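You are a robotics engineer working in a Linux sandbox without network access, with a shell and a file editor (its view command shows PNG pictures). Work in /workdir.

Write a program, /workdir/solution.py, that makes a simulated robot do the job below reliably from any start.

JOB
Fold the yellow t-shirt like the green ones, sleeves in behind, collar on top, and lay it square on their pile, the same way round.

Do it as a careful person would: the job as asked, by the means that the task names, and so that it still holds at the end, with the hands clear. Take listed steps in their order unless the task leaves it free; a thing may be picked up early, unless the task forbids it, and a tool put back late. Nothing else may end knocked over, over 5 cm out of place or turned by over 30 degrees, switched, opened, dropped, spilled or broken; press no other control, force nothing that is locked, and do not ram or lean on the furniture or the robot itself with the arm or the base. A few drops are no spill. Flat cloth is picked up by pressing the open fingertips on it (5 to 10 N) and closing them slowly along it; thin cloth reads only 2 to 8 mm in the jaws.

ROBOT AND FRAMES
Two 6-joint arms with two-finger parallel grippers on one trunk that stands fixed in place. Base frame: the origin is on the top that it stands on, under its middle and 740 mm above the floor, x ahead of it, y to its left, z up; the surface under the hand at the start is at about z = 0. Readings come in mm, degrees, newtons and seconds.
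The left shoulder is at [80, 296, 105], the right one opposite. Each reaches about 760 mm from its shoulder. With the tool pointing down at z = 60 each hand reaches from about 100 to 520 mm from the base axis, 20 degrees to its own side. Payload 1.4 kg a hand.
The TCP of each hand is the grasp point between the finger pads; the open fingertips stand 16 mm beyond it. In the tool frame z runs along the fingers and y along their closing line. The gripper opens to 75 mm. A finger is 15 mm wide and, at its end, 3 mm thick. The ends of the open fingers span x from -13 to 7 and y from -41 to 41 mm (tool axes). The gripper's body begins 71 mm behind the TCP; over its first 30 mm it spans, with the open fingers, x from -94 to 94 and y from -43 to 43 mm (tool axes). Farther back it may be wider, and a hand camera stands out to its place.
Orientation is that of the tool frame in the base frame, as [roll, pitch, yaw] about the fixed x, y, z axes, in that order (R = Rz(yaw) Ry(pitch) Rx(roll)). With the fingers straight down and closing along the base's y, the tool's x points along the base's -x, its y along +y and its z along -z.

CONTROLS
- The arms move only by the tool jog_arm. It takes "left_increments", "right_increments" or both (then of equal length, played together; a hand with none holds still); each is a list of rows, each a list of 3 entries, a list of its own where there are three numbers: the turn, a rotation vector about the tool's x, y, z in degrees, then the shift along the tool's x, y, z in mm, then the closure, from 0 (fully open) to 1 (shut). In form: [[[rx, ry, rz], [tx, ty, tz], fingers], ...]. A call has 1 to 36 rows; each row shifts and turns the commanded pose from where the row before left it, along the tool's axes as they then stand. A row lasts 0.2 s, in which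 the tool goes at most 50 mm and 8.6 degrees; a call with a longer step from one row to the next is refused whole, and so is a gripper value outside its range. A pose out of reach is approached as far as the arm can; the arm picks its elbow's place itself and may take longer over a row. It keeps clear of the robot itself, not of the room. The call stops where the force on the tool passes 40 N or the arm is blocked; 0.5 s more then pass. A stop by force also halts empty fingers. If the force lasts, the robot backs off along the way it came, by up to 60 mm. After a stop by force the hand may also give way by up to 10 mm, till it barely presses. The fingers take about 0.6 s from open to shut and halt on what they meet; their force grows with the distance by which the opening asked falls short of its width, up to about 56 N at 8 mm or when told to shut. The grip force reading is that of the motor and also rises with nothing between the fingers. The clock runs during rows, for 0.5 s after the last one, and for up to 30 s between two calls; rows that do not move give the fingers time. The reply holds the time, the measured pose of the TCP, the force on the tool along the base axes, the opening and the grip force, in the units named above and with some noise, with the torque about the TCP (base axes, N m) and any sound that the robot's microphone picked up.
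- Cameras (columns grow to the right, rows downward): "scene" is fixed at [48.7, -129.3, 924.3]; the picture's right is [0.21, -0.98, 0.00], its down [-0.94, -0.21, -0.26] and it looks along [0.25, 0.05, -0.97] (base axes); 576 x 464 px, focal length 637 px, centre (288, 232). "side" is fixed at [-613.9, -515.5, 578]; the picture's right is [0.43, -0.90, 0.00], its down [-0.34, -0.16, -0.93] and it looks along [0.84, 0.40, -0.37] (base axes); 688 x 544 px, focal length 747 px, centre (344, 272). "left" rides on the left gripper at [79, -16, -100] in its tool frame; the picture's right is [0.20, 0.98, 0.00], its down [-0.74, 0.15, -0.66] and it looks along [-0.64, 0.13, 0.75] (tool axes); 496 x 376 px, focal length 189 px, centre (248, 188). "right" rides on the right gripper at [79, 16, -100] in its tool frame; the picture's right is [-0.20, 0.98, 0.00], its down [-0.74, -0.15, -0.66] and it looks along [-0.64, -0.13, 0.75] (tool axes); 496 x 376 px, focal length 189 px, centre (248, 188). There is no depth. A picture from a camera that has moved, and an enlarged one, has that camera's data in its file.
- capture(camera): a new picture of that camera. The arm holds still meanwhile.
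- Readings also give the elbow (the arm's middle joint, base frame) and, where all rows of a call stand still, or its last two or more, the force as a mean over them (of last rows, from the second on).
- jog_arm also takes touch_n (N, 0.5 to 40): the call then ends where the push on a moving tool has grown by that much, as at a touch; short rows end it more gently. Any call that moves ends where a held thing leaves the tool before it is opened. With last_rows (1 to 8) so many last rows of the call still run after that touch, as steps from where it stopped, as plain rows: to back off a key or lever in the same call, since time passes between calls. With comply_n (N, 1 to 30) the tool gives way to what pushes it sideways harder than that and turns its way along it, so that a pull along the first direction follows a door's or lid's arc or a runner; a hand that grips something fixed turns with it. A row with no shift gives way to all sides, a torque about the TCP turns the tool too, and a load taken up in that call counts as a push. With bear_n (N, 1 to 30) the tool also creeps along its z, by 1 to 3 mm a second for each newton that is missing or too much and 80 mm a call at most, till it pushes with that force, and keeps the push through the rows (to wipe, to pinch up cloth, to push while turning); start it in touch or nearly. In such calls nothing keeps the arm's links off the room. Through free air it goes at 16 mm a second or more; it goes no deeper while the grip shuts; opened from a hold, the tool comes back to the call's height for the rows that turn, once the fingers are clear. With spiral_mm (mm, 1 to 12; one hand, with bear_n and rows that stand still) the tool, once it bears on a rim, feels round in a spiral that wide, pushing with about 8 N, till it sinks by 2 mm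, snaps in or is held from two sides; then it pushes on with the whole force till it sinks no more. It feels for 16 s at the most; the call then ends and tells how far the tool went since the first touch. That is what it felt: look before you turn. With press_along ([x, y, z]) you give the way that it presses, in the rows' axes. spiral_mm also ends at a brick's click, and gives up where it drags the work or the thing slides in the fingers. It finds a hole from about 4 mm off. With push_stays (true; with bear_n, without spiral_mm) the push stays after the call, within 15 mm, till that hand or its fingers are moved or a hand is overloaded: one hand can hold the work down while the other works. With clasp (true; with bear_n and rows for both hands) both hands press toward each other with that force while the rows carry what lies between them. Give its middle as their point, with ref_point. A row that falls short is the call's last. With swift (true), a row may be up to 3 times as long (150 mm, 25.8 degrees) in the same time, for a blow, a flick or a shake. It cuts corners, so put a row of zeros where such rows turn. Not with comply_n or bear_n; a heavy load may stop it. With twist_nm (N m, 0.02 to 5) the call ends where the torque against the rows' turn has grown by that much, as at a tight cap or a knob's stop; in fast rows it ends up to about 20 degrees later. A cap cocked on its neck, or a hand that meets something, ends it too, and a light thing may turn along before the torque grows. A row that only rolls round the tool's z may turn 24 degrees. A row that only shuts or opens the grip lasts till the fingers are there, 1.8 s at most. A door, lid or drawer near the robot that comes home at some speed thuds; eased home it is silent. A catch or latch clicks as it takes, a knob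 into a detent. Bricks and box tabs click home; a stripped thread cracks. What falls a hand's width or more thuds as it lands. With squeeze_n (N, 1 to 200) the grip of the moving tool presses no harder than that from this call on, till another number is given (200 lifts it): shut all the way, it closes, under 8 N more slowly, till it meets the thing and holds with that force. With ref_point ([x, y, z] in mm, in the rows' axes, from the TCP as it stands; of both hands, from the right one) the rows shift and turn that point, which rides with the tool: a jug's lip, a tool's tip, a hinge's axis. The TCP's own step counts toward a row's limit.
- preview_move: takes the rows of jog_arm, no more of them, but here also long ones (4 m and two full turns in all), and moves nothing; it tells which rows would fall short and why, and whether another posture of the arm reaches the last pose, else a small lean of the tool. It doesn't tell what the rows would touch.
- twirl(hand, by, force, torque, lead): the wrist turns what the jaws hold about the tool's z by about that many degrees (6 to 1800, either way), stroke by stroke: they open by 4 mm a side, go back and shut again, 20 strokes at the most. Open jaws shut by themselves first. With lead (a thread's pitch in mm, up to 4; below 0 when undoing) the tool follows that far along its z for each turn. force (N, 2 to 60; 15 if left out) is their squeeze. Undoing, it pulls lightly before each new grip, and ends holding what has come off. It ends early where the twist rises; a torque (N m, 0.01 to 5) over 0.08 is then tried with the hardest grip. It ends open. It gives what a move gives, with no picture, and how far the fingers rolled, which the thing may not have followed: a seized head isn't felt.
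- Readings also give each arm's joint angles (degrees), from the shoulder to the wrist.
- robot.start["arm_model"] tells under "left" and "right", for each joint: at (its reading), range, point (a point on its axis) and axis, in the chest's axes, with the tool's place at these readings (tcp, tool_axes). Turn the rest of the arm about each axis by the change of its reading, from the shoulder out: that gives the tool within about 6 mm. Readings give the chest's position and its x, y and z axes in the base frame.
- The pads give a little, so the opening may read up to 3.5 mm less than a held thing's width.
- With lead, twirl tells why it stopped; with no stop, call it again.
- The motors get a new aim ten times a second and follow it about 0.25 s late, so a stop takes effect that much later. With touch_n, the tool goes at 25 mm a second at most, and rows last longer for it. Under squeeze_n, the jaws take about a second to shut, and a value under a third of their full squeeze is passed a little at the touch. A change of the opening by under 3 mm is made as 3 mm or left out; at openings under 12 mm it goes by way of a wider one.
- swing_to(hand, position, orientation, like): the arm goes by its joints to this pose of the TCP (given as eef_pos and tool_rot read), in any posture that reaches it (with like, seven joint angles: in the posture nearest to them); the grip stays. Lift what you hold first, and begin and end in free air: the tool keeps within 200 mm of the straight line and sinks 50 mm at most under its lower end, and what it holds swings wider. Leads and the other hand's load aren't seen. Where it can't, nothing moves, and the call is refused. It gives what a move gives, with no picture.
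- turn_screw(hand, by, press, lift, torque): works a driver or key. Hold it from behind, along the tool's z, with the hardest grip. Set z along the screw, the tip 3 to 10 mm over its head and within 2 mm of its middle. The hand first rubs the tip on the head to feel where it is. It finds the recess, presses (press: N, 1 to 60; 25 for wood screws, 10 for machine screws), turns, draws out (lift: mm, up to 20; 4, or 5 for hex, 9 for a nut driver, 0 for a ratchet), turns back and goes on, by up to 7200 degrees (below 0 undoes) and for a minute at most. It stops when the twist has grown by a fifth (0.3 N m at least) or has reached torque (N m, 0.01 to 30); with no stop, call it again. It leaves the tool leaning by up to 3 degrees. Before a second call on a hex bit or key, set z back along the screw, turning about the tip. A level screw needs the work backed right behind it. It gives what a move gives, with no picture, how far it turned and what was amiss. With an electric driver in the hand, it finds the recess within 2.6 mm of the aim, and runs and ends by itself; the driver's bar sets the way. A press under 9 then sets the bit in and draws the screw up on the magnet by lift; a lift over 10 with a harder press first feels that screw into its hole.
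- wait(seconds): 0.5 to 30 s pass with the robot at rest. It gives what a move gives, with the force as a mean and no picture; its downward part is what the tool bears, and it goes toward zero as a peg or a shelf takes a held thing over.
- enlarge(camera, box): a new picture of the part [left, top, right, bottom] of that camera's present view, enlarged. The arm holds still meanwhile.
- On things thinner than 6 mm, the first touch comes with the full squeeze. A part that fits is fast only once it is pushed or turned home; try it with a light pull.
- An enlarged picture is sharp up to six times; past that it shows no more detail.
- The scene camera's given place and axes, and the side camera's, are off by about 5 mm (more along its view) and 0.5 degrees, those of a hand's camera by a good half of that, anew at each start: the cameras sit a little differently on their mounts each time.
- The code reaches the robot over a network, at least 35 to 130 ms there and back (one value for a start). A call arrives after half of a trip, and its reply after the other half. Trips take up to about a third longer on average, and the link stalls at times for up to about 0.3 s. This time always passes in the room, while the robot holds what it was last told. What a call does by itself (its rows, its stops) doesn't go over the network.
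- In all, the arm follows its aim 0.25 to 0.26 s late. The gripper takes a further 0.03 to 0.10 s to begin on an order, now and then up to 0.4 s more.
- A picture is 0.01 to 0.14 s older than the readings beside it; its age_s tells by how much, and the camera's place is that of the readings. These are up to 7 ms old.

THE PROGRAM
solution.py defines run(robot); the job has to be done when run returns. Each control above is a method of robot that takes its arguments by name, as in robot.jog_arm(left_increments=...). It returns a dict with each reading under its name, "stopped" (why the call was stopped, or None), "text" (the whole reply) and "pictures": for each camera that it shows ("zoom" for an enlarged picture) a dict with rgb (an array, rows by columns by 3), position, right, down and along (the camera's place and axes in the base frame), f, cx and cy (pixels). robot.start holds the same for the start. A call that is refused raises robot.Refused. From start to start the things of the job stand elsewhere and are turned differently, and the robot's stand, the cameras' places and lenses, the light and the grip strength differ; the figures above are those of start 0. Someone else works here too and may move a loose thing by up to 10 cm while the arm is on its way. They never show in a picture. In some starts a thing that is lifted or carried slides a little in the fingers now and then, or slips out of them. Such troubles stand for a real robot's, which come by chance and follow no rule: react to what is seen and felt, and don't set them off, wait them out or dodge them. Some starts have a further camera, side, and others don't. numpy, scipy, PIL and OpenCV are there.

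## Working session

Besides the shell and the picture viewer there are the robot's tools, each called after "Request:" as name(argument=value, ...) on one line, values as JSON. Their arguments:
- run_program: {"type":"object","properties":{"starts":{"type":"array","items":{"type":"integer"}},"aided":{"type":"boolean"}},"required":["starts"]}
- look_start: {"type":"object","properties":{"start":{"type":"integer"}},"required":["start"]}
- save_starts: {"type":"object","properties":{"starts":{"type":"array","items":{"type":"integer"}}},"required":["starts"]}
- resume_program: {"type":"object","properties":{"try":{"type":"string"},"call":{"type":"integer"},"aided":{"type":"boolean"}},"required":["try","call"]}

Start 0 reads:
time: 0.0
left_eef_pos: [388.7, 218.5, 125.7]
left_tool_rot: [-178.8, -0.3, 179.3]
left_force: [0.0, 0.3, 0.5]
left_ft_torque: [-0.02, 0.02, -0.03]
left_finger_gap: 74.9
left_finger_force: 0.0
left_joint angles: [11.9, 24.7, 0.0, 74.3, 81.0, 88.8, 11.2]
left_elbow: [188.0, 273.0, 345.0]
right_eef_pos: [398.7, -292.9, 122.4]
right_tool_rot: [178.9, -0.6, 179.6]
right_force: [-1.0, 0.9, -0.5]
right_ft_torque: [-0.01, -0.04, 0.0]
right_finger_gap: 74.9
right_finger_force: 0.1
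right_joint angles: [0.6, 25.6, 0.0, 73.9, 81.2, 88.9, 0.9]
right_elbow: [193.9, -299.1, 343.0]
chest position: [0.0, 0.2, 105.1]
chest axes: [[1.0, 0.0, 0.0], [0.0, 1.0, 0.0], [0.0, 0.0, 1.0]]
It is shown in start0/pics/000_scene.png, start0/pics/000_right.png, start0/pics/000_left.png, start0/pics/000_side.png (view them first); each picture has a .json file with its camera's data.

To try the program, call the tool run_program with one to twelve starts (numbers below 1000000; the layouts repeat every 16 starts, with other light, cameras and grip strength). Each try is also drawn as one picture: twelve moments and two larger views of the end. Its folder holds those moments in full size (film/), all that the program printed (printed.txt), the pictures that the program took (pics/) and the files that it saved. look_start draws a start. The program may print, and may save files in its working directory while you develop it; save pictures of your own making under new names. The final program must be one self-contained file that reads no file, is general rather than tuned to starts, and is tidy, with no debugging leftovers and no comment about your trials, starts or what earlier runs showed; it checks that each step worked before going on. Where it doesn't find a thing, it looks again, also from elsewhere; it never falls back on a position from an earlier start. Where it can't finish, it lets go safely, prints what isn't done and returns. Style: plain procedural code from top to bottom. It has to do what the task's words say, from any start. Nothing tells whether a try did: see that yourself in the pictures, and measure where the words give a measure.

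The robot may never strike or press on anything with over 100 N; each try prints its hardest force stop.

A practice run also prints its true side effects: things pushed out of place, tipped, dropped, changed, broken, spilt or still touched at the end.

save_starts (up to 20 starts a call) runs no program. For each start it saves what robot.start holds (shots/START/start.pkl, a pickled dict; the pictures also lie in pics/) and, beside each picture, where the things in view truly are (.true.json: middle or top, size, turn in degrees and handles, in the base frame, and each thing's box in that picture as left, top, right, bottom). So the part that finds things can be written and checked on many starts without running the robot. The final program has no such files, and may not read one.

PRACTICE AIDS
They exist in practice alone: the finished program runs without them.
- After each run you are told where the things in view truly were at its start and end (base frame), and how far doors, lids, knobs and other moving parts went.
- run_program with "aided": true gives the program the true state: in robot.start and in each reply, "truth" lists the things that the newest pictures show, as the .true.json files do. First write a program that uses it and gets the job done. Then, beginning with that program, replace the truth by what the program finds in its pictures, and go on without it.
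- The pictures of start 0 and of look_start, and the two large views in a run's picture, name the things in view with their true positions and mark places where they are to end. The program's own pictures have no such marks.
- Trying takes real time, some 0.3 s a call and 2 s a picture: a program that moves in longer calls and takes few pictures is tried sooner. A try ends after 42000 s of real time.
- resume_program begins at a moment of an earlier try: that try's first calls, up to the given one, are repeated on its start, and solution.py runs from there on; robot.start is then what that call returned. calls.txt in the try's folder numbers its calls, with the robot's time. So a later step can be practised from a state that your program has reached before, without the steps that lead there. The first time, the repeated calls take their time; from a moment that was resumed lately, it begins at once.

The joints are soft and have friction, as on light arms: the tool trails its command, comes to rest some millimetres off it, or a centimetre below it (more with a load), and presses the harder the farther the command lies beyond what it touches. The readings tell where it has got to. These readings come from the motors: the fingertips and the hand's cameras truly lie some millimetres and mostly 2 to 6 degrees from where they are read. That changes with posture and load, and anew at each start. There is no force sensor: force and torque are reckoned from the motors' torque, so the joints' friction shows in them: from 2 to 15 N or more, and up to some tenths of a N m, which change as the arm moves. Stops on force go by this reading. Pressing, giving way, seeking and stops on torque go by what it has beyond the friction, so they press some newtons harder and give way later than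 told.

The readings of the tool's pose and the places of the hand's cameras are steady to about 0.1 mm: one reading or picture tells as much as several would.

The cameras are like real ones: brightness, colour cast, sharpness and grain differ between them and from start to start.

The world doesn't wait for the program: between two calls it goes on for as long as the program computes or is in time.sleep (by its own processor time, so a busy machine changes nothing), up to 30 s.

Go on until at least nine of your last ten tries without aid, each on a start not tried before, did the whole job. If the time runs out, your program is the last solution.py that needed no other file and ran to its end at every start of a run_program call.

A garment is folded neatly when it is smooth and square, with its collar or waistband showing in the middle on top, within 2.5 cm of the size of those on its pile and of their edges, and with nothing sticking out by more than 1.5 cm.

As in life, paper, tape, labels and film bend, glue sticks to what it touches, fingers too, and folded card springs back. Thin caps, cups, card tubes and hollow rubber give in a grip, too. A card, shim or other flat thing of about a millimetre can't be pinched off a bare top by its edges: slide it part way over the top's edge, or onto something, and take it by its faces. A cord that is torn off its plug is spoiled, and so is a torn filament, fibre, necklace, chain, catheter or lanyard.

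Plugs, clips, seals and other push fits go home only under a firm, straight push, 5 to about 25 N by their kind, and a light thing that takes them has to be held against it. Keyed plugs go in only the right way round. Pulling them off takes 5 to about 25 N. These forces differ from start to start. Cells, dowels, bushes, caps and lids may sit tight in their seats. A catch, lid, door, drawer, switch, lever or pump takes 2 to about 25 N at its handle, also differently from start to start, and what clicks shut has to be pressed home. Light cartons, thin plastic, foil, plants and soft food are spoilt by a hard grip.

```bash
cd /workdir; ls -laR . | head -50; cat start0/pics/*.json; nproc; free -g; python3 -V
```

```text
.:
total 16
drwxr-xr-x  4 agent agent 4096 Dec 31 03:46 .
drwxr-xr-x 22 root  root  4096 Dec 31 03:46 ..
drwxr-xr-x  2 agent agent 4096 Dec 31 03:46 pics
drwxr-xr-x  3 agent agent 4096 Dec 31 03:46 start0

./pics:
total 8
drwxr-xr-x 2 agent agent 4096 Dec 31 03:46 .
drwxr-xr-x 4 agent agent 4096 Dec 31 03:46 ..

./start0:
total 12
drwxr-xr-x 3 agent agent 4096 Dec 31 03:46 .
drwxr-xr-x 4 agent agent 4096 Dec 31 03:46 ..
drwxr-xr-x 2 agent agent 4096 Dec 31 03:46 pics

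./start0/pics:
total 1256
drwxr-xr-x 2 agent agent   4096 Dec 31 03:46 .
drwxr-xr-x 3 agent agent   4096 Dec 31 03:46 ..
-rw-r--r-- 1 agent agent    195 Jan  1  1970 000_left.json
-rw-r--r-- 1 agent agent 191726 Jan  1  1970 000_left.png
-rw-r--r-- 1 agent agent    197 Jan  1  1970 000_right.json
-rw-r--r-- 1 agent agent 224597 Jan  1  1970 000_right.png
-rw-r--r-- 1 agent agent    195 Jan  1  1970 000_scene.json
-rw-r--r-- 1 agent agent 400930 Jan  1  1970 000_scene.png
-rw-r--r-- 1 agent agent    197 Jan  1  1970 000_side.json
-rw-r--r-- 1 agent agent 441909 Jan  1  1970 000_side.png
{"position": [309.6, 204.5, 226.4], "right": [-0.1917, 0.9813, -0.0188], "down": [0.743, 0.1575, 0.6506], "along": [0.6413, 0.1107, -0.7592], "f": 189.3, "cx": 248.0, "cy": 188.0, "age_s": 0.039}{"position": [321.3, -277.0, 223.3], "right": [0.2095, 0.9776, 0.0165], "down": [0.7439, -0.1703, 0.6463], "along": [0.6346, -0.1232, -0.7629], "f": 189.3, "cx": 248.0, "cy": 188.0, "age_s": 0.043}{"position": [48.7, -129.3, 924.3], "right": [0.2127, -0.9771, 0.0], "down": [-0.9445, -0.2056, -0.2561], "along": [0.2503, 0.0545, -0.9666], "f": 637.4, "cx": 288.0, "cy": 232.0, "age_s": 0.106}{"position": [-613.9, -515.5, 578.0], "right": [0.4273, -0.9041, 0.0], "down": [-0.3359, -0.1587, -0.9284], "along": [0.8394, 0.3967, -0.3715], "f": 747.3, "cx": 344.0, "cy": 272.0, "age_s": 0.088}2
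               total        used        free      shared  buff/cache   available
Mem:               3           0           3           0           0           3
Swap:              0           0           0
Python 3.13.15
```

View /workdir/start0/pics/000_scene.png

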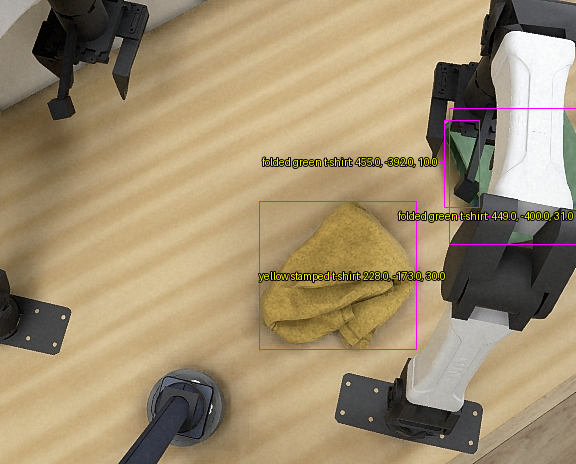

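View /workdir/start0/pics/000_side.png

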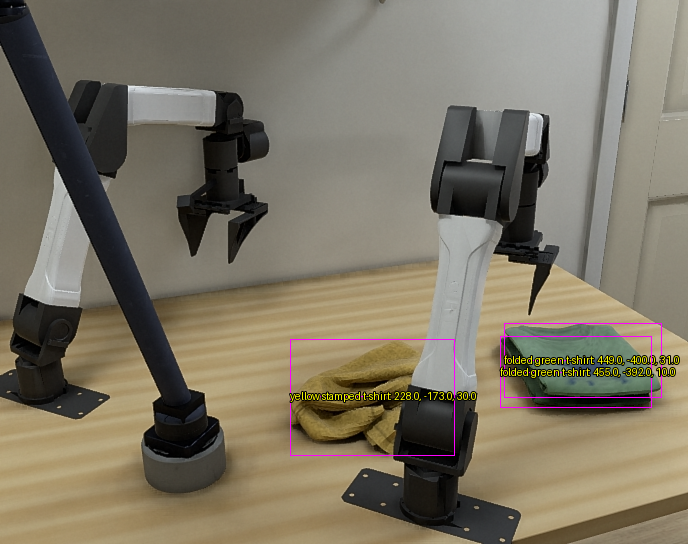

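View /workdir/start0/pics/000_left.png

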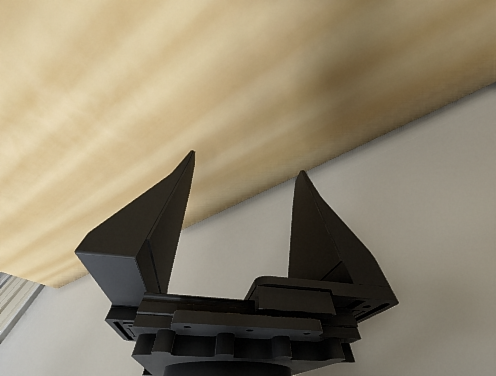

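View /workdir/start0/pics/000_right.png

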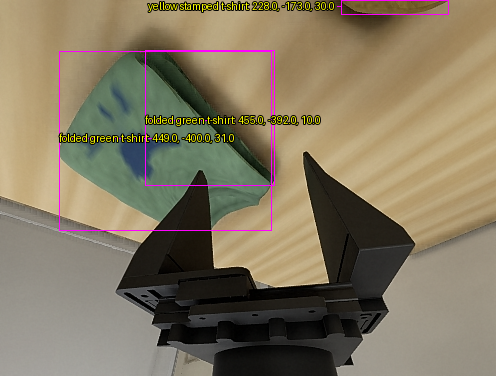

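Request:
save_starts(starts=[0,1,2,3,4,5,6,7,8,9,10,11,12,13,14,15])

```text
shots/0: start.pkl, pics/000_scene.true.json, pics/000_right.true.json, pics/000_left.true.json, pics/000_side.true.json
shots/1: start.pkl, pics/000_scene.true.json, pics/000_right.true.json, pics/000_left.true.json, pics/000_side.true.json
shots/2: start.pkl, pics/000_scene.true.json, pics/000_right.true.json, pics/000_left.true.json, pics/000_side.true.json
shots/3: start.pkl, pics/000_scene.true.json, pics/000_right.true.json, pics/000_left.true.json, pics/000_side.true.json
shots/4: start.pkl, pics/000_scene.true.json, pics/000_right.true.json, pics/000_left.true.json, pics/000_side.true.json
shots/5: start.pkl, pics/000_scene.true.json, pics/000_right.true.json, pics/000_left.true.json, pics/000_side.true.json
shots/6: start.pkl, pics/000_scene.true.json, pics/000_right.true.json, pics/000_left.true.json, pics/000_side.true.json
shots/7: start.pkl, pics/000_scene.true.json, pics/000_right.true.json, pics/000_left.true.json, pics/000_side.true.json
shots/8: start.pkl, pics/000_scene.true.json, pics/000_right.true.json, pics/000_left.true.json, pics/000_side.true.json
shots/9: start.pkl, pics/000_scene.true.json, pics/000_right.true.json, pics/000_left.true.json, pics/000_side.true.json
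shots/10: start.pkl, pics/000_scene.true.json, pics/000_right.true.json, pics/000_left.true.json, pics/000_side.true.json
shots/11: start.pkl, pics/000_scene.true.json, pics/000_right.true.json, pics/000_left.true.json, pics/000_side.true.json
shots/12: start.pkl, pics/000_scene.true.json, pics/000_right.true.json, pics/000_left.true.json, pics/000_side.true.json
shots/13: start.pkl, pics/000_scene.true.json, pics/000_right.true.json, pics/000_left.true.json, pics/000_side.true.json
shots/14: start.pkl, pics/000_scene.true.json, pics/000_right.true.json, pics/000_left.true.json, pics/000_side.true.json
shots/15: start.pkl, pics/000_scene.true.json, pics/000_right.true.json, pics/000_left.true.json, pics/000_side.true.json
```

```bash
cd /workdir; ls shots/0 shots/0/pics; python3 -c "
import pickle, json
s=pickle.load(open('shots/0/start.pkl','rb'))
for k,v in s.items():
    if k=='pictures':
        for c,p in v.items(): print(c,{a:(b.shape if a=='rgb' else b) for a,b in p.items()})
    else: print(k,v)
"; cat shots/0/pics/000_scene.true.json; pip list 2>/dev/null; which gcc g++ cc clang
```

```text
shots/0:
pics
start.pkl

shots/0/pics:
000_left.json
000_left.png
000_left.true.json
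000_right.json
000_right.png
000_right.true.json
000_scene.json
000_scene.png
000_scene.true.json
000_side.json
000_side.png
000_side.true.json
stopped None
text time: 0.0
left_eef_pos: [388.7, 218.5, 125.7]
left_tool_rot: [-178.8, -0.3, 179.3]
left_force: [0.0, 0.3, 0.5]
left_ft_torque: [-0.02, 0.02, -0.03]
left_finger_gap: 74.9
left_finger_force: 0.0
left_joint angles: [11.9, 24.7, 0.0, 74.3, 81.0, 88.8, 11.2]
left_elbow: [188.0, 273.0, 345.0]
right_eef_pos: [398.7, -292.9, 122.4]
right_tool_rot: [178.9, -0.6, 179.6]
right_force: [-1.0, 0.9, -0.5]
right_ft_torque: [-0.01, -0.04, 0.0]
right_finger_gap: 74.9
right_finger_force: 0.1
right_joint angles: [0.6, 25.6, 0.0, 73.9, 81.2, 88.9, 0.9]
right_elbow: [193.9, -299.1, 343.0]
chest position: [0.0, 0.2, 105.1]
chest axes: [[1.0, 0.0, 0.0], [0.0, 1.0, 0.0], [0.0, 0.0, 1.0]]
time 0.0
left_eef_pos [388.7, 218.5, 125.7]
left_tool_rot [-178.8, -0.3, 179.3]
left_force [0.0, 0.3, 0.5]
left_ft_torque [-0.02, 0.02, -0.03]
left_finger_gap 74.9
left_finger_force 0.0
left_joint angles [11.9, 24.7, 0.0, 74.3, 81.0, 88.8, 11.2]
left_elbow [188.0, 273.0, 345.0]
right_eef_pos [398.7, -292.9, 122.4]
right_tool_rot [178.9, -0.6, 179.6]
right_force [-1.0, 0.9, -0.5]
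right_ft_torque [-0.01, -0.04, 0.0]
right_finger_gap 74.9
right_finger_force 0.1
right_joint angles [0.6, 25.6, 0.0, 73.9, 81.2, 88.9, 0.9]
right_elbow [193.9, -299.1, 343.0]
chest position [0.0, 0.2, 105.1]
chest axes [[1.0, 0.0, 0.0], [0.0, 1.0, 0.0], [0.0, 0.0, 1.0]]
scene {'position': array([  48.7, -129.3,  924.3]), 'right': array([ 0.2127, -0.9771,  0.    ]), 'down': array([-0.9445, -0.2056, -0.2561]), 'along': array([ 0.2503,  0.0545, -0.9666]), 'f': 637.4, 'cx': 288.0, 'cy': 232.0, 'age_s': 0.106, 'rgb': (464, 576, 3)}
right {'position': array([ 321.3, -277. ,  223.3]), 'right': array([0.2095, 0.9776, 0.0165]), 'down': array([ 0.7439, -0.1703,  0.6463]), 'along': array([ 0.6346, -0.1232, -0.7629]), 'f': 189.3, 'cx': 248.0, 'cy': 188.0, 'age_s': 0.043, 'rgb': (376, 496, 3)}
left {'position': array([309.6, 204.5, 226.4]), 'right': array([-0.1917,  0.9813, -0.0188]), 'down': array([0.743 , 0.1575, 0.6506]), 'along': array([ 0.6413,  0.1107, -0.7592]), 'f': 189.3, 'cx': 248.0, 'cy': 188.0, 'age_s': 0.039, 'rgb': (376, 496, 3)}
side {'position': array([-613.9, -515.5,  578. ]), 'right': array([ 0.4273, -0.9041,  0.    ]), 'down': array([-0.3359, -0.1587, -0.9284]), 'along': array([ 0.8394,  0.3967, -0.3715]), 'f': 747.3, 'cx': 344.0, 'cy': 272.0, 'age_s': 0.088, 'rgb': (544, 688, 3)}
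arm_model {'left': {'at': [11.89, 24.7, 0.0, 74.33, 81.02, 88.78, 11.2], 'range': [[-148.0, 173.0], [-88.0, 118.0], [0.0, 0.0], [2.0, 175.0], [-88.0, 88.0], [2.0, 178.0], [-118.0, 118.0]], 'point': [[60.0, 300.0, -40.9], [79.6, 295.9, 0.0], [79.6, 295.9, 0.0], [187.5, 273.1, 239.9], [433.5, 221.4, 260.7], [472.1, 213.3, 186.7], [433.2, 220.7, 151.4]], 'axis': [[0.0, 0.0, -1.0], [0.206, 0.9786, 0.0], [0.0, 0.0, 0.0], [0.206, 0.9786, 0.0], [0.206, 0.9786, 0.0], [0.9786, -0.206, -0.0009], [0.0053, 0.0206, 0.9998]], 'slides': [False, False, False, False, False, False, False], 'tcp': [388.6, 218.5, 20.7], 'tool_axes': [[-0.9999, 0.012, 0.005], [0.0119, 0.9997, -0.0206], [-0.0053, -0.0206, -0.9998]]}, 'right': {'at': [0.55, 25.59, 0.0, 73.88, 81.15, 88.93, 0.94], 'range': [[-148.0, 173.0], [-88.0, 118.0], [0.0, 0.0], [2.0, 175.0], [-88.0, 88.0], [2.0, 178.0], [-118.0, 118.0]], 'point': [[60.0, -300.0, -40.9], [80.0, -299.8, 0.0], [80.0, -299.8, 0.0], [194.0, -298.7, 238.1], [445.5, -296.3, 257.0], [484.2, -295.9, 182.6], [444.3, -295.6, 147.8]], 'axis': [[0.0, 0.0, 1.0], [-0.0096, 1.0, 0.0], [0.0, 0.0, 0.0], [-0.0096, 1.0, 0.0], [-0.0096, 1.0, 0.0], [-0.9999, -0.0096, 0.0108], [-0.0109, 0.0186, -0.9998]], 'slides': [False, False, False, False, False, False, False], 'tcp': [398.9, -292.9, 17.3], 'tool_axes': [[-0.9999, 0.0068, 0.0111], [0.007, 0.9998, 0.0185], [-0.0109, 0.0186, -0.9998]]}}
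{"time_s": 0.0, "things": [{"name": "yellow stamped t-shirt", "centre": [228.0, -173.0, 30.0], "corners": [[133.0, -224.0, 2.0], [241.0, -271.0, 35.0], [327.0, -157.0, 50.0], [161.0, -63.0, 19.0]], "top_z": 78.0, "own_corners": [[195.0, -189.0, 2.0], [161.0, -141.0, 2.0], [174.0, -181.0, 23.0], [252.0, -148.0, 2.0]], "lies_open": 0.21, "neck": [207.0, -104.0, 2.0], "box": [259, 201, 416, 349]}, {"name": "folded green t-shirt", "centre": [449.0, -400.0, 31.0], "size": [189.0, 229.0, 21.0], "yaw": -61.0, "tilt": 0, "foot_top_z": [21.0, 42.0], "box": [449, 108, 576, 244]}, {"name": "folded green t-shirt", "centre": [455.0, -392.0, 10.0], "size": [189.0, 229.0, 21.0], "yaw": -63.0, "tilt": 0, "foot_top_z": [-2.0, 22.0], "box": [444, 120, 479, 207]}]}which: no gcc in (/usr/local/sbin:/usr/local/bin:/usr/sbin:/usr/bin:/sbin:/bin)
which: no g++ in (/usr/local/sbin:/usr/local/bin:/usr/sbin:/usr/bin:/sbin:/bin)
which: no cc in (/usr/local/sbin:/usr/local/bin:/usr/sbin:/usr/bin:/sbin:/bin)
which: no clang in (/usr/local/sbin:/usr/local/bin:/usr/sbin:/usr/bin:/sbin:/bin)
```

```bash
cd /workdir; mkdir -p v; python3 -c "
import pickle, json, numpy as np, cv2
ims=[]
for i in range(16):
    s=pickle.load(open(f'shots/{i}/start.pkl','rb'))
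    p=s['pictures']['scene']
    print(i,list(s['pictures']),p['position'],p['along'],p['f'],p['rgb'].shape)
    t=json.load(open(f'shots/{i}/pics/000_scene.true.json'))
    im=cv2.resize(p['rgb'][:,:,::-1],(432,348),interpolation=cv2.INTER_AREA)
    cv2.putText(im,str(i),(5,20),0,0.7,(0,0,255),2)
    ims.append(im)
cv2.imwrite('v/a.png',np.vstack([np.hstack(ims[r*4:r*4+4]) for r in range(4)]))
"
```

```text
0 ['scene', 'right', 'left', 'side'] [  48.7 -129.3  924.3] [ 0.2503  0.0545 -0.9666] 637.4 (464, 576, 3)
1 ['scene', 'right', 'left', 'side'] [ 202.2 -136.6  967.7] [ 0.1159  0.1553 -0.9811] 637.4 (464, 576, 3)
2 ['scene', 'right', 'left', 'side'] [242.8 -85.3 979.2] [ 0.065   0.0839 -0.9943] 637.4 (464, 576, 3)
3 ['scene', 'right', 'left', 'side'] [240.8  66.1 973.7] [-0.0586 -0.1277 -0.9901] 479.1 (464, 576, 3)
4 ['scene', 'right', 'left', 'side'] [129.1  96.1 947.1] [ 0.1896 -0.1205 -0.9744] 637.4 (464, 576, 3)
5 ['scene', 'right', 'left', 'side'] [ 303.3 -118.6  980.7] [-0.0036  0.1182 -0.993 ] 559.9 (464, 576, 3)
6 ['scene', 'right', 'left', 'side'] [253.1  92.5 972.2] [-0.0147 -0.1035 -0.9945] 565.6 (464, 576, 3)
7 ['scene', 'right', 'left', 'side'] [129.3  -3.4 957. ] [ 0.1317  0.0151 -0.9912] 612.5 (464, 576, 3)
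8 ['scene', 'right', 'left', 'side'] [ 326.4 -104.4  983.5] [-0.1033  0.0035 -0.9946] 547.3 (464, 576, 3)
9 ['scene', 'right', 'left', 'side'] [157.  -33.5 965.3] [ 0.0286 -0.0105 -0.9995] 478.5 (464, 576, 3)
10 ['scene', 'right', 'left', 'side'] [ 297.2 -219.8  962.3] [-0.1069  0.2345 -0.9662] 637.4 (464, 576, 3)
11 ['scene', 'right', 'left', 'side'] [ 32.1 -22.6 923.5] [ 0.2144 -0.0081 -0.9767] 637.4 (464, 576, 3)
12 ['scene', 'right', 'left', 'side'] [  67.5 -140.6  929.9] [ 0.2415  0.0631 -0.9683] 637.4 (464, 576, 3)
13 ['scene', 'right', 'left', 'side'] [ 212.6 -112.5  971.9] [ 0.0724  0.0224 -0.9971] 592.8 (464, 576, 3)
14 ['scene', 'right', 'left', 'side'] [200.  -96.  970.6] [ 0.0071  0.0306 -0.9995] 476.8 (464, 576, 3)
15 ['scene', 'right', 'left', 'side'] [256.5 -43.1 981.9] [ 0.0032  0.072  -0.9974] 514.4 (464, 576, 3)
```

View /workdir/v/a.png

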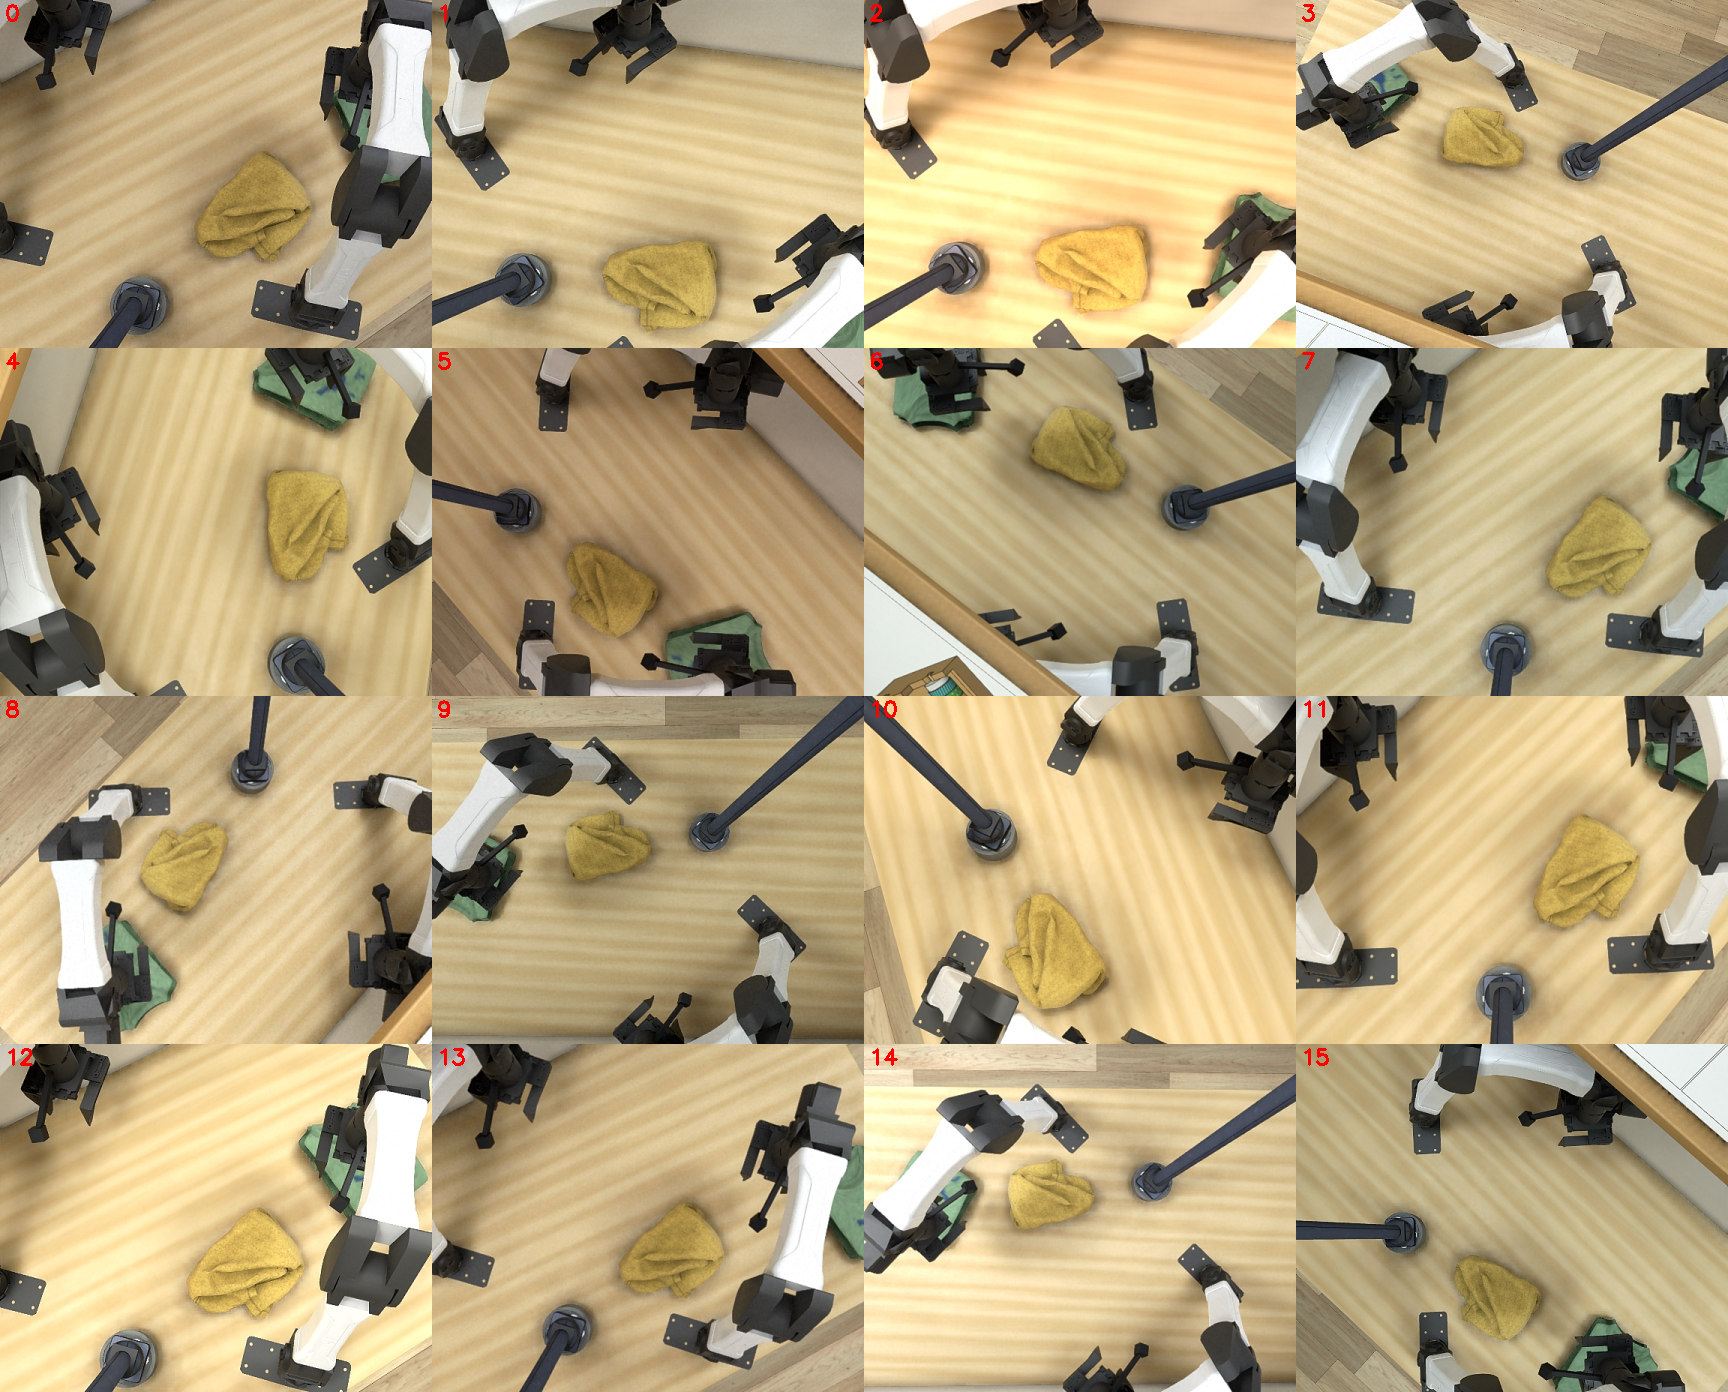

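```bash
cd /workdir; python3 -c "
import pickle, json, numpy as np, cv2
for i in range(16):
    th={}
    for c in ['scene','side']:
      t=json.load(open(f'shots/{i}/pics/000_{c}.true.json'))
      for x in t['things']:
        th[x['name']+str(x['centre'])]=x
    print(i)
    for x in th.values():
        x.pop('box'); n=x.pop('name'); x.pop('corners',0)
        print('  ',n[:12],str(list(x.values())).replace('.0',''))
"; python3 -c "
import importlib
for m in ['numba','torch','sklearn','skimage','matplotlib','mujoco','cv2','scipy','numpy','jax']:
    try: print(m, importlib.import_module(m).__version__)
    except Exception as e: print(m,'no')
"
```

```text
0
   yellow stamp [[228, -173, 30], 78, [[195, -189, 2], [161, -141, 2], [174, -181, 23], [252, -148, 2]], 0.21, [207, -104, 2]]
   folded green [[449, -400, 31], [189, 229, 21], -61, 0, [21, 42]]
   folded green [[455, -392, 10], [189, 229, 21], -63, 0, [-2, 22]]
1
   yellow stamp [[228, -173, 30], 78, [[195, -189, 2], [161, -141, 2], [174, -181, 23], [252, -148, 2]], 0.21, [207, -104, 2]]
numba no
torch no
sklearn no
skimage no
matplotlib no
mujoco 3.10.0
cv2 4.12.0
scipy 1.16.1
numpy 2.3.5
jax noTraceback (most recent call last):
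  File "<string>", line 11, in <module>
    x.pop('box'); n=x.pop('name'); x.pop('corners',0)
    ~~~~~^^^^^^^
KeyError: 'box'
```

```bash
cd /workdir; cat > util.py <<'E'
import numpy as np, cv2, pickle, json
def proj(p,P):
    d=np.asarray(P,float)-p['position']
    z=d@np.asarray(p['along'])
    return np.stack([p['cx']+p['f']*(d@np.asarray(p['right']))/z,p['cy']+p['f']*(d@np.asarray(p['down']))/z],-1)
def top(p,x0=-100,x1=800,y0=-600,y1=600,s=1.0,z=0):
    X,Y=np.meshgrid(np.arange(x1,x0,-s),np.arange(y1,y0,-s),indexing='ij')
    uv=proj(p,np.stack([X,Y,np.full_like(X,z,dtype=float)],-1)).astype(np.float32)
    return cv2.remap(np.ascontiguousarray(p['rgb'][:,:,::-1]),uv[...,0]-.5,uv[...,1]-.5,cv2.INTER_CUBIC)
def load(path):
    p=json.load(open(path.replace('.png','.json')))
    for k in ['position','right','down','along']: p[k]=np.array(p[k])
    p['rgb']=cv2.imread(path)[:,:,::-1]
    return p
def grid(ims,n):
    h=max(i.shape[0] for i in ims);w=max(i.shape[1] for i in ims)
    ims=[np.pad(i,((0,h-i.shape[0]),(0,w-i.shape[1]),(0,0))) for i in ims]
    while len(ims)%n: ims.append(np.zeros_like(ims[0]))
    return np.vstack([np.hstack(ims[r:r+n]) for r in range(0,len(ims),n)])
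E
python3 -c "
from util import *
ims=[]
for i in range(16):
    s=pickle.load(open(f'shots/{i}/start.pkl','rb'))
    im=top(s['pictures']['scene'],s=3.0)
    cv2.putText(im,str(i),(5,20),0,0.7,(0,0,255),2)
    ims.append(im)
cv2.imwrite('v/a.png',grid(ims,4))
"
```

```text
(no output)
```

View /workdir/v/a.png

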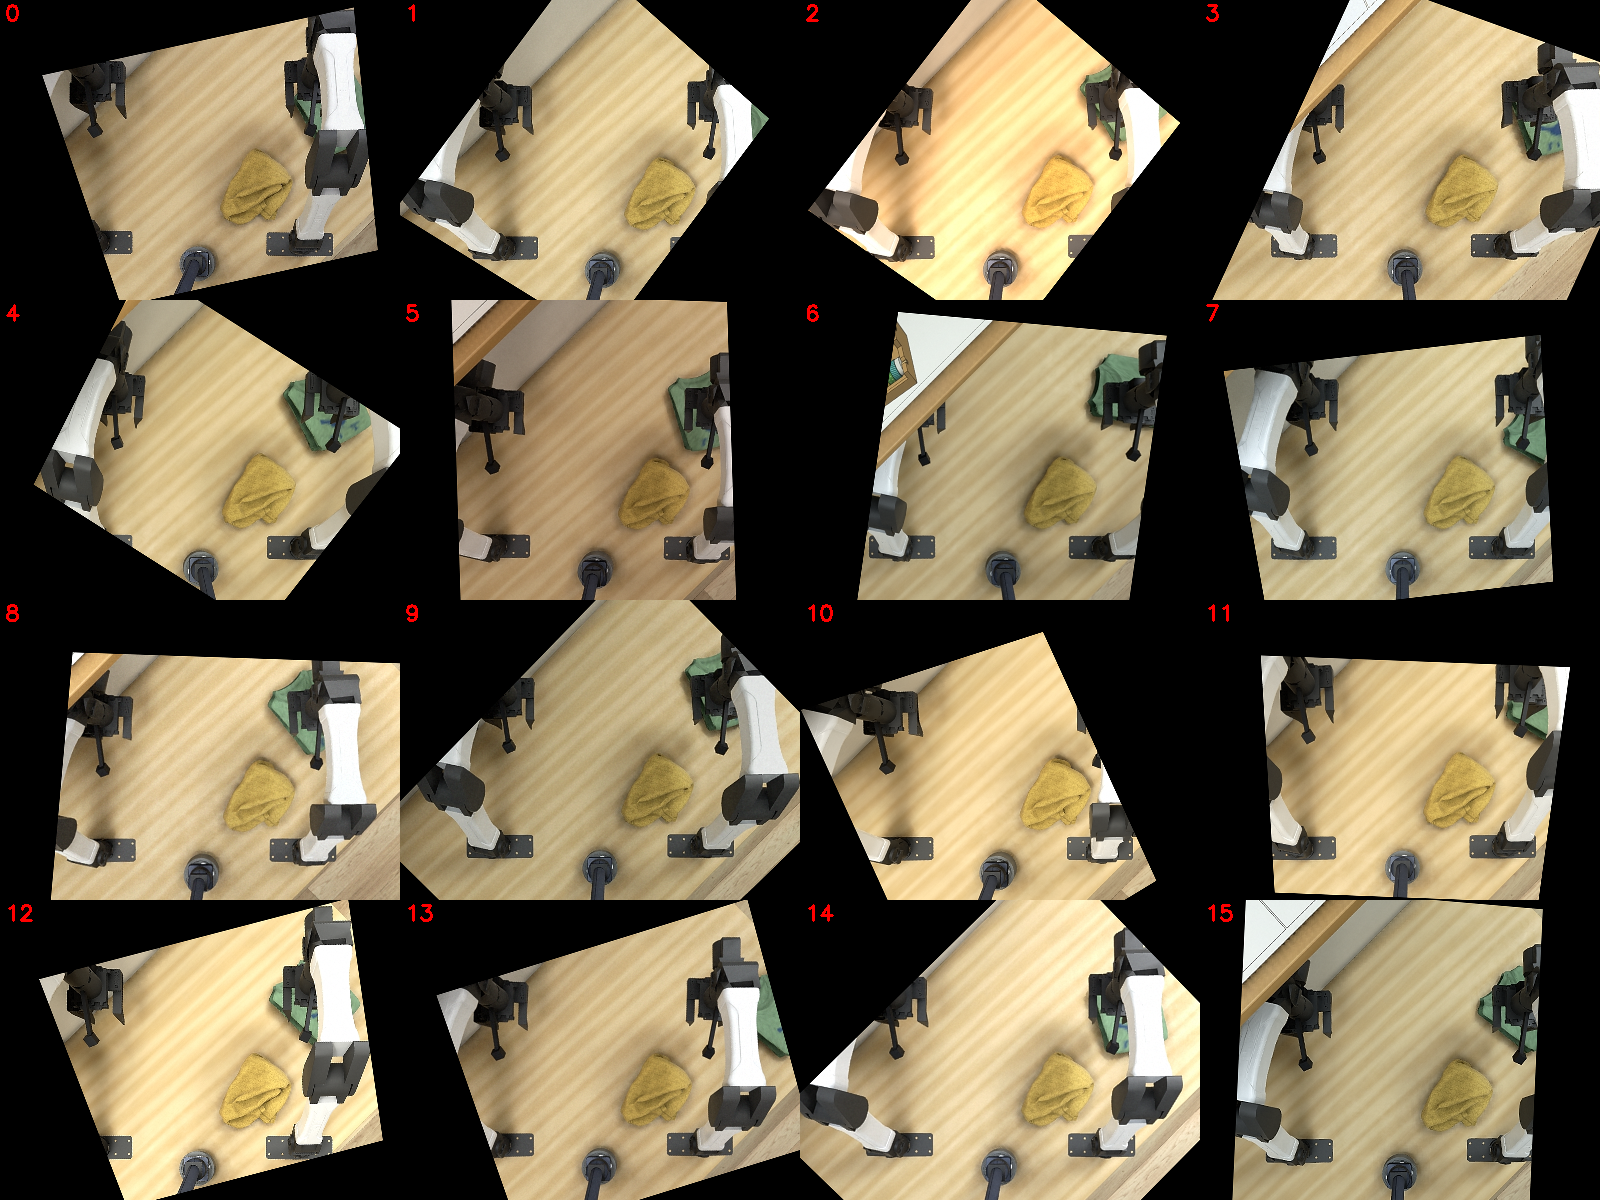

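```bash
cd /workdir; python3 -c "
import pickle, json, numpy as np, cv2
for i in range(16):
    th={}
    for c in ['scene','side']:
      t=json.load(open(f'shots/{i}/pics/000_{c}.true.json'))
      for x in t['things']:
        th[x['name']+str(x['centre'])]=x
    o=[]
    for x in th.values():
        x.pop('box',0); n=x.pop('name'); x.pop('corners',0)
        if n[0]=='y': o.append(str([x['centre'],x['own_corners'],x['neck']]))
        else: o.append(str([x['centre'][:2],x.get('yaw')]))
    s=pickle.load(open(f'shots/{i}/start.pkl','rb'))
    print(i,' '.join(o).replace('.0','').replace(' ',''), s['pictures']['side']['position'])
"; python3 -c "
from util import *
ims=[]
for i in range(1,10):
    s=pickle.load(open(f'shots/{i}/start.pkl','rb'))
    im=cv2.resize(s['pictures']['side']['rgb'][:,:,::-1],(516,408),interpolation=cv2.INTER_AREA)
    cv2.putText(im,str(i),(5,20),0,0.7,(0,0,255),2)
    ims.append(im)
cv2.imwrite('v/a.png',grid(ims,3))
"
```

```text
0 [[228,-173,30],[[195,-189,2],[161,-141,2],[174,-181,23],[252,-148,2]],[207,-104,2]][[449,-400],-61][[455,-392],-63] [-613.9 -515.5  578. ]
1 [[228,-173,30],[[195,-189,2],[161,-141,2],[174,-181,23],[252,-148,2]],[207,-104,2]][[397,-492],-24][[397,-480],-27] [-338.7 -310.4  479.1]
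2 [[228,-173,30],[[195,-189,2],[161,-141,2],[174,-181,23],[252,-148,2]],[207,-104,2]][[500,-366],-57][[508,-360],-60] [-685.9 -466.6  409.2]
3 [[228,-173,30],[[195,-189,2],[161,-141,2],[174,-181,23],[252,-148,2]],[207,-104,2]][[450,-426],-71][[453,-417],-73] [-688.7 -454.4  422.9]
4 [[228,-173,30],[[195,-189,2],[161,-141,2],[174,-181,23],[252,-148,2]],[207,-104,2]][[472,-367],-62][[478,-359],-64] [-610.  -471.3  637.9]
5 [[228,-173,30],[[195,-189,2],[161,-141,2],[174,-181,23],[252,-148,2]],[207,-104,2]][[474,-321],-73][[477,-312],-76] [-541.5 -634.3  584.1]
6 [[228,-173,30],[[195,-189,2],[161,-141,2],[174,-181,23],[252,-148,2]],[207,-104,2]][[525,-378],-11][[524,-370],-14] [-291.8 -442.   417.4]
7 [[228,-173,30],[[195,-189,2],[161,-141,2],[174,-181,23],[252,-148,2]],[207,-104,2]][[406,-432],-29][[404,-417],-31] [-739.6 -177.7  516.6]
8 [[228,-173,30],[[195,-189,2],[161,-141,2],[174,-181,23],[252,-148,2]],[207,-104,2]][[475,-325],-52][[485,-320],-54] [-583.1 -563.4  590.4]
9 [[228,-173,30],[[195,-189,2],[161,-141,2],[174,-181,23],[252,-148,2]],[207,-104,2]][[524,-372],-68][[528,-362],-71] [-326.2 -333.7  484.5]
10 [[228,-173,30],[[195,-189,2],[161,-141,2],[174,-181,23],[252,-148,2]],[207,-104,2]][[470,-387],-26][[469,-374],-28] [-356.2 -300.9  441. ]
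11 [[228,-173,30],[[195,-189,2],[161,-141,2],[174,-181,23],[252,-148,2]],[207,-104,2]][[469,-441],-32][[468,-425],-35] [-401.9 -254.8  321.6]
12 [[228,-173,30],[[195,-189,2],[161,-141,2],[174,-181,23],[252,-148,2]],[207,-104,2]][[493,-341],-45][[498,-332],-48] [-425.7 -138.2  329.6]
13 [[228,-173,30],[[195,-189,2],[161,-141,2],[174,-181,23],[252,-148,2]],[207,-104,2]][[450,-528],-41][[453,-515],-43] [-366.8 -255.4  455.7]
14 [[228,-173,30],[[195,-189,2],[161,-141,2],[174,-181,23],[252,-148,2]],[207,-104,2]][[449,-374],-75][[453,-366],-77] [-618.2 -486.7  603.5]
15 [[228,-173,30],[[195,-189,2],[161,-141,2],[174,-181,23],[252,-148,2]],[207,-104,2]][[479,-364],-40][[482,-350],-42] [-380.7 -181.8  472.2]
```

View /workdir/v/a.png

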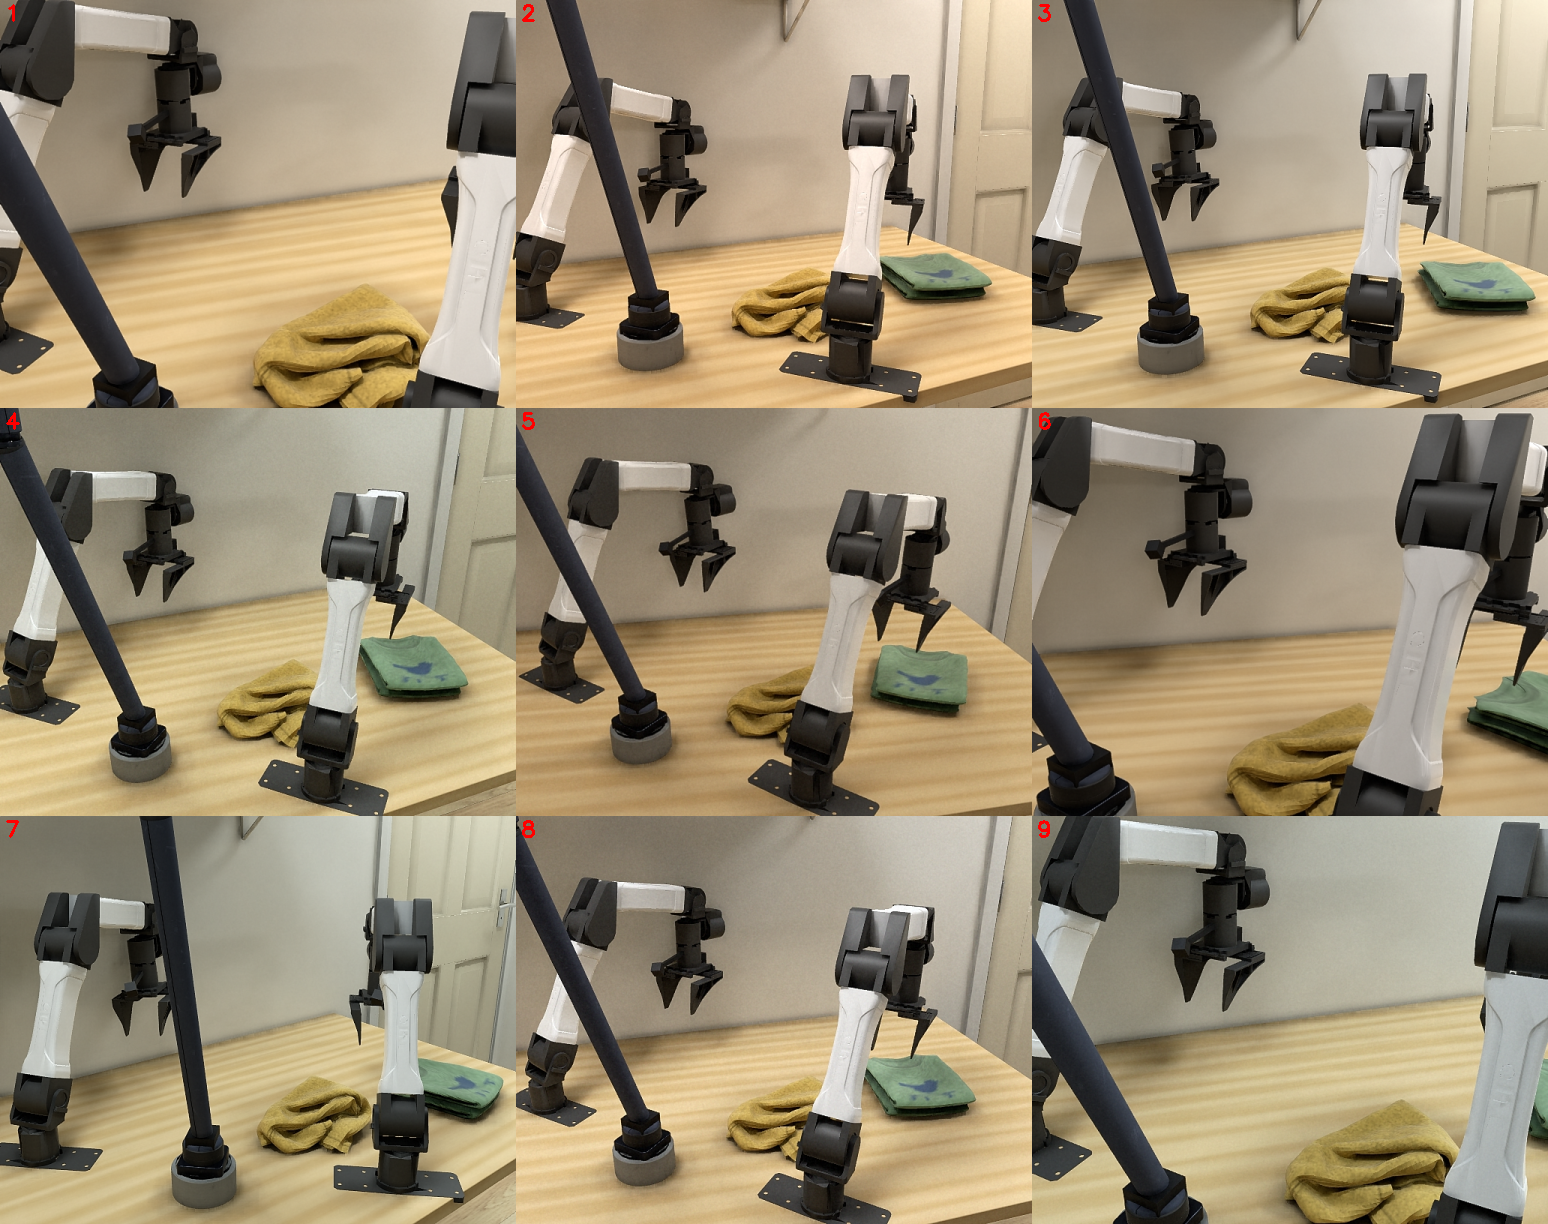

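```bash
cd /workdir; cat > solution.py <<'E'
import numpy as np, time
from scipy.spatial.transform import Rotation as Rot
def pose(r,h): return np.array(r[h+'_eef_pos']), Rot.from_euler('xyz',r[h+'_tool_rot'],degrees=True)
def rows(p0,R0,p1,R1,g,n):
    out=[];rv=(R0.inv()*R1).as_rotvec()/n
    R=R0
    for i in range(n):
        out.append([list(np.degrees(rv)),list(R.inv().apply((p1-p0)/n)),g]); R=R*Rot.from_rotvec(rv)
    return out
def show(r):
    print(r['time'],r['stopped'],*[r[h+k] for h in ['left','right'] for k in ['_eef_pos','_tool_rot','_force']],list(r['pictures']),time.time()%10000)
def run(robot):
    r=robot.start; show(r)
    z=[[[0,0,0],[0,0,0],0]]
    r=robot.jog_arm(left_increments=z*2,right_increments=z*2); show(r); print(r['text'])
    r=robot.jog_arm(left_increments=z*2,right_increments=z*2); show(r)
    pl,Rl=pose(r,'left'); pr,Rr=pose(r,'right')
    D=lambda a: Rot.from_euler('z',a,degrees=True)*Rot.from_euler('xyz',[180,0,180],degrees=True)
    r=robot.jog_arm(left_increments=rows(pl,Rl,np.array([220,280,130.]),D(0),0,12),right_increments=rows(pr,Rr,np.array([170,-540,150.]),D(-65),0,12)); show(r)
    r=robot.jog_arm(left_increments=z*2,right_increments=z*2); show(r)
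    r=robot.capture(camera='scene'); print(r['text'], list(r))
    p=r['pictures']['scene']
    def proj(P):
        d=np.array(P)-p['position']; return np.array([p['cx']+p['f']*d@p['right']/(d@p['along']),p['cy']+p['f']*d@p['down']/(d@p['along'])])
    for P in [(228,-173,30),(474,-321,42)]:
        u=proj(P)
        r=robot.enlarge(camera='scene',box=[int(u[0]-100),int(u[1]-100),int(u[0]+100),int(min(464,u[1]+100))]); print(r['text'],{k:(v.shape if k=='rgb' else v) for k,v in r['pictures']['zoom'].items()},time.time()%10000)
    r=robot.capture(camera='side')
    r=robot.preview_move(right_increments=[[[0,0,0],[-400,0,0],0]]); print(r['text'],list(r))
    r=robot.wait(seconds=5); show(r)
E
```

```text
(no output)
```

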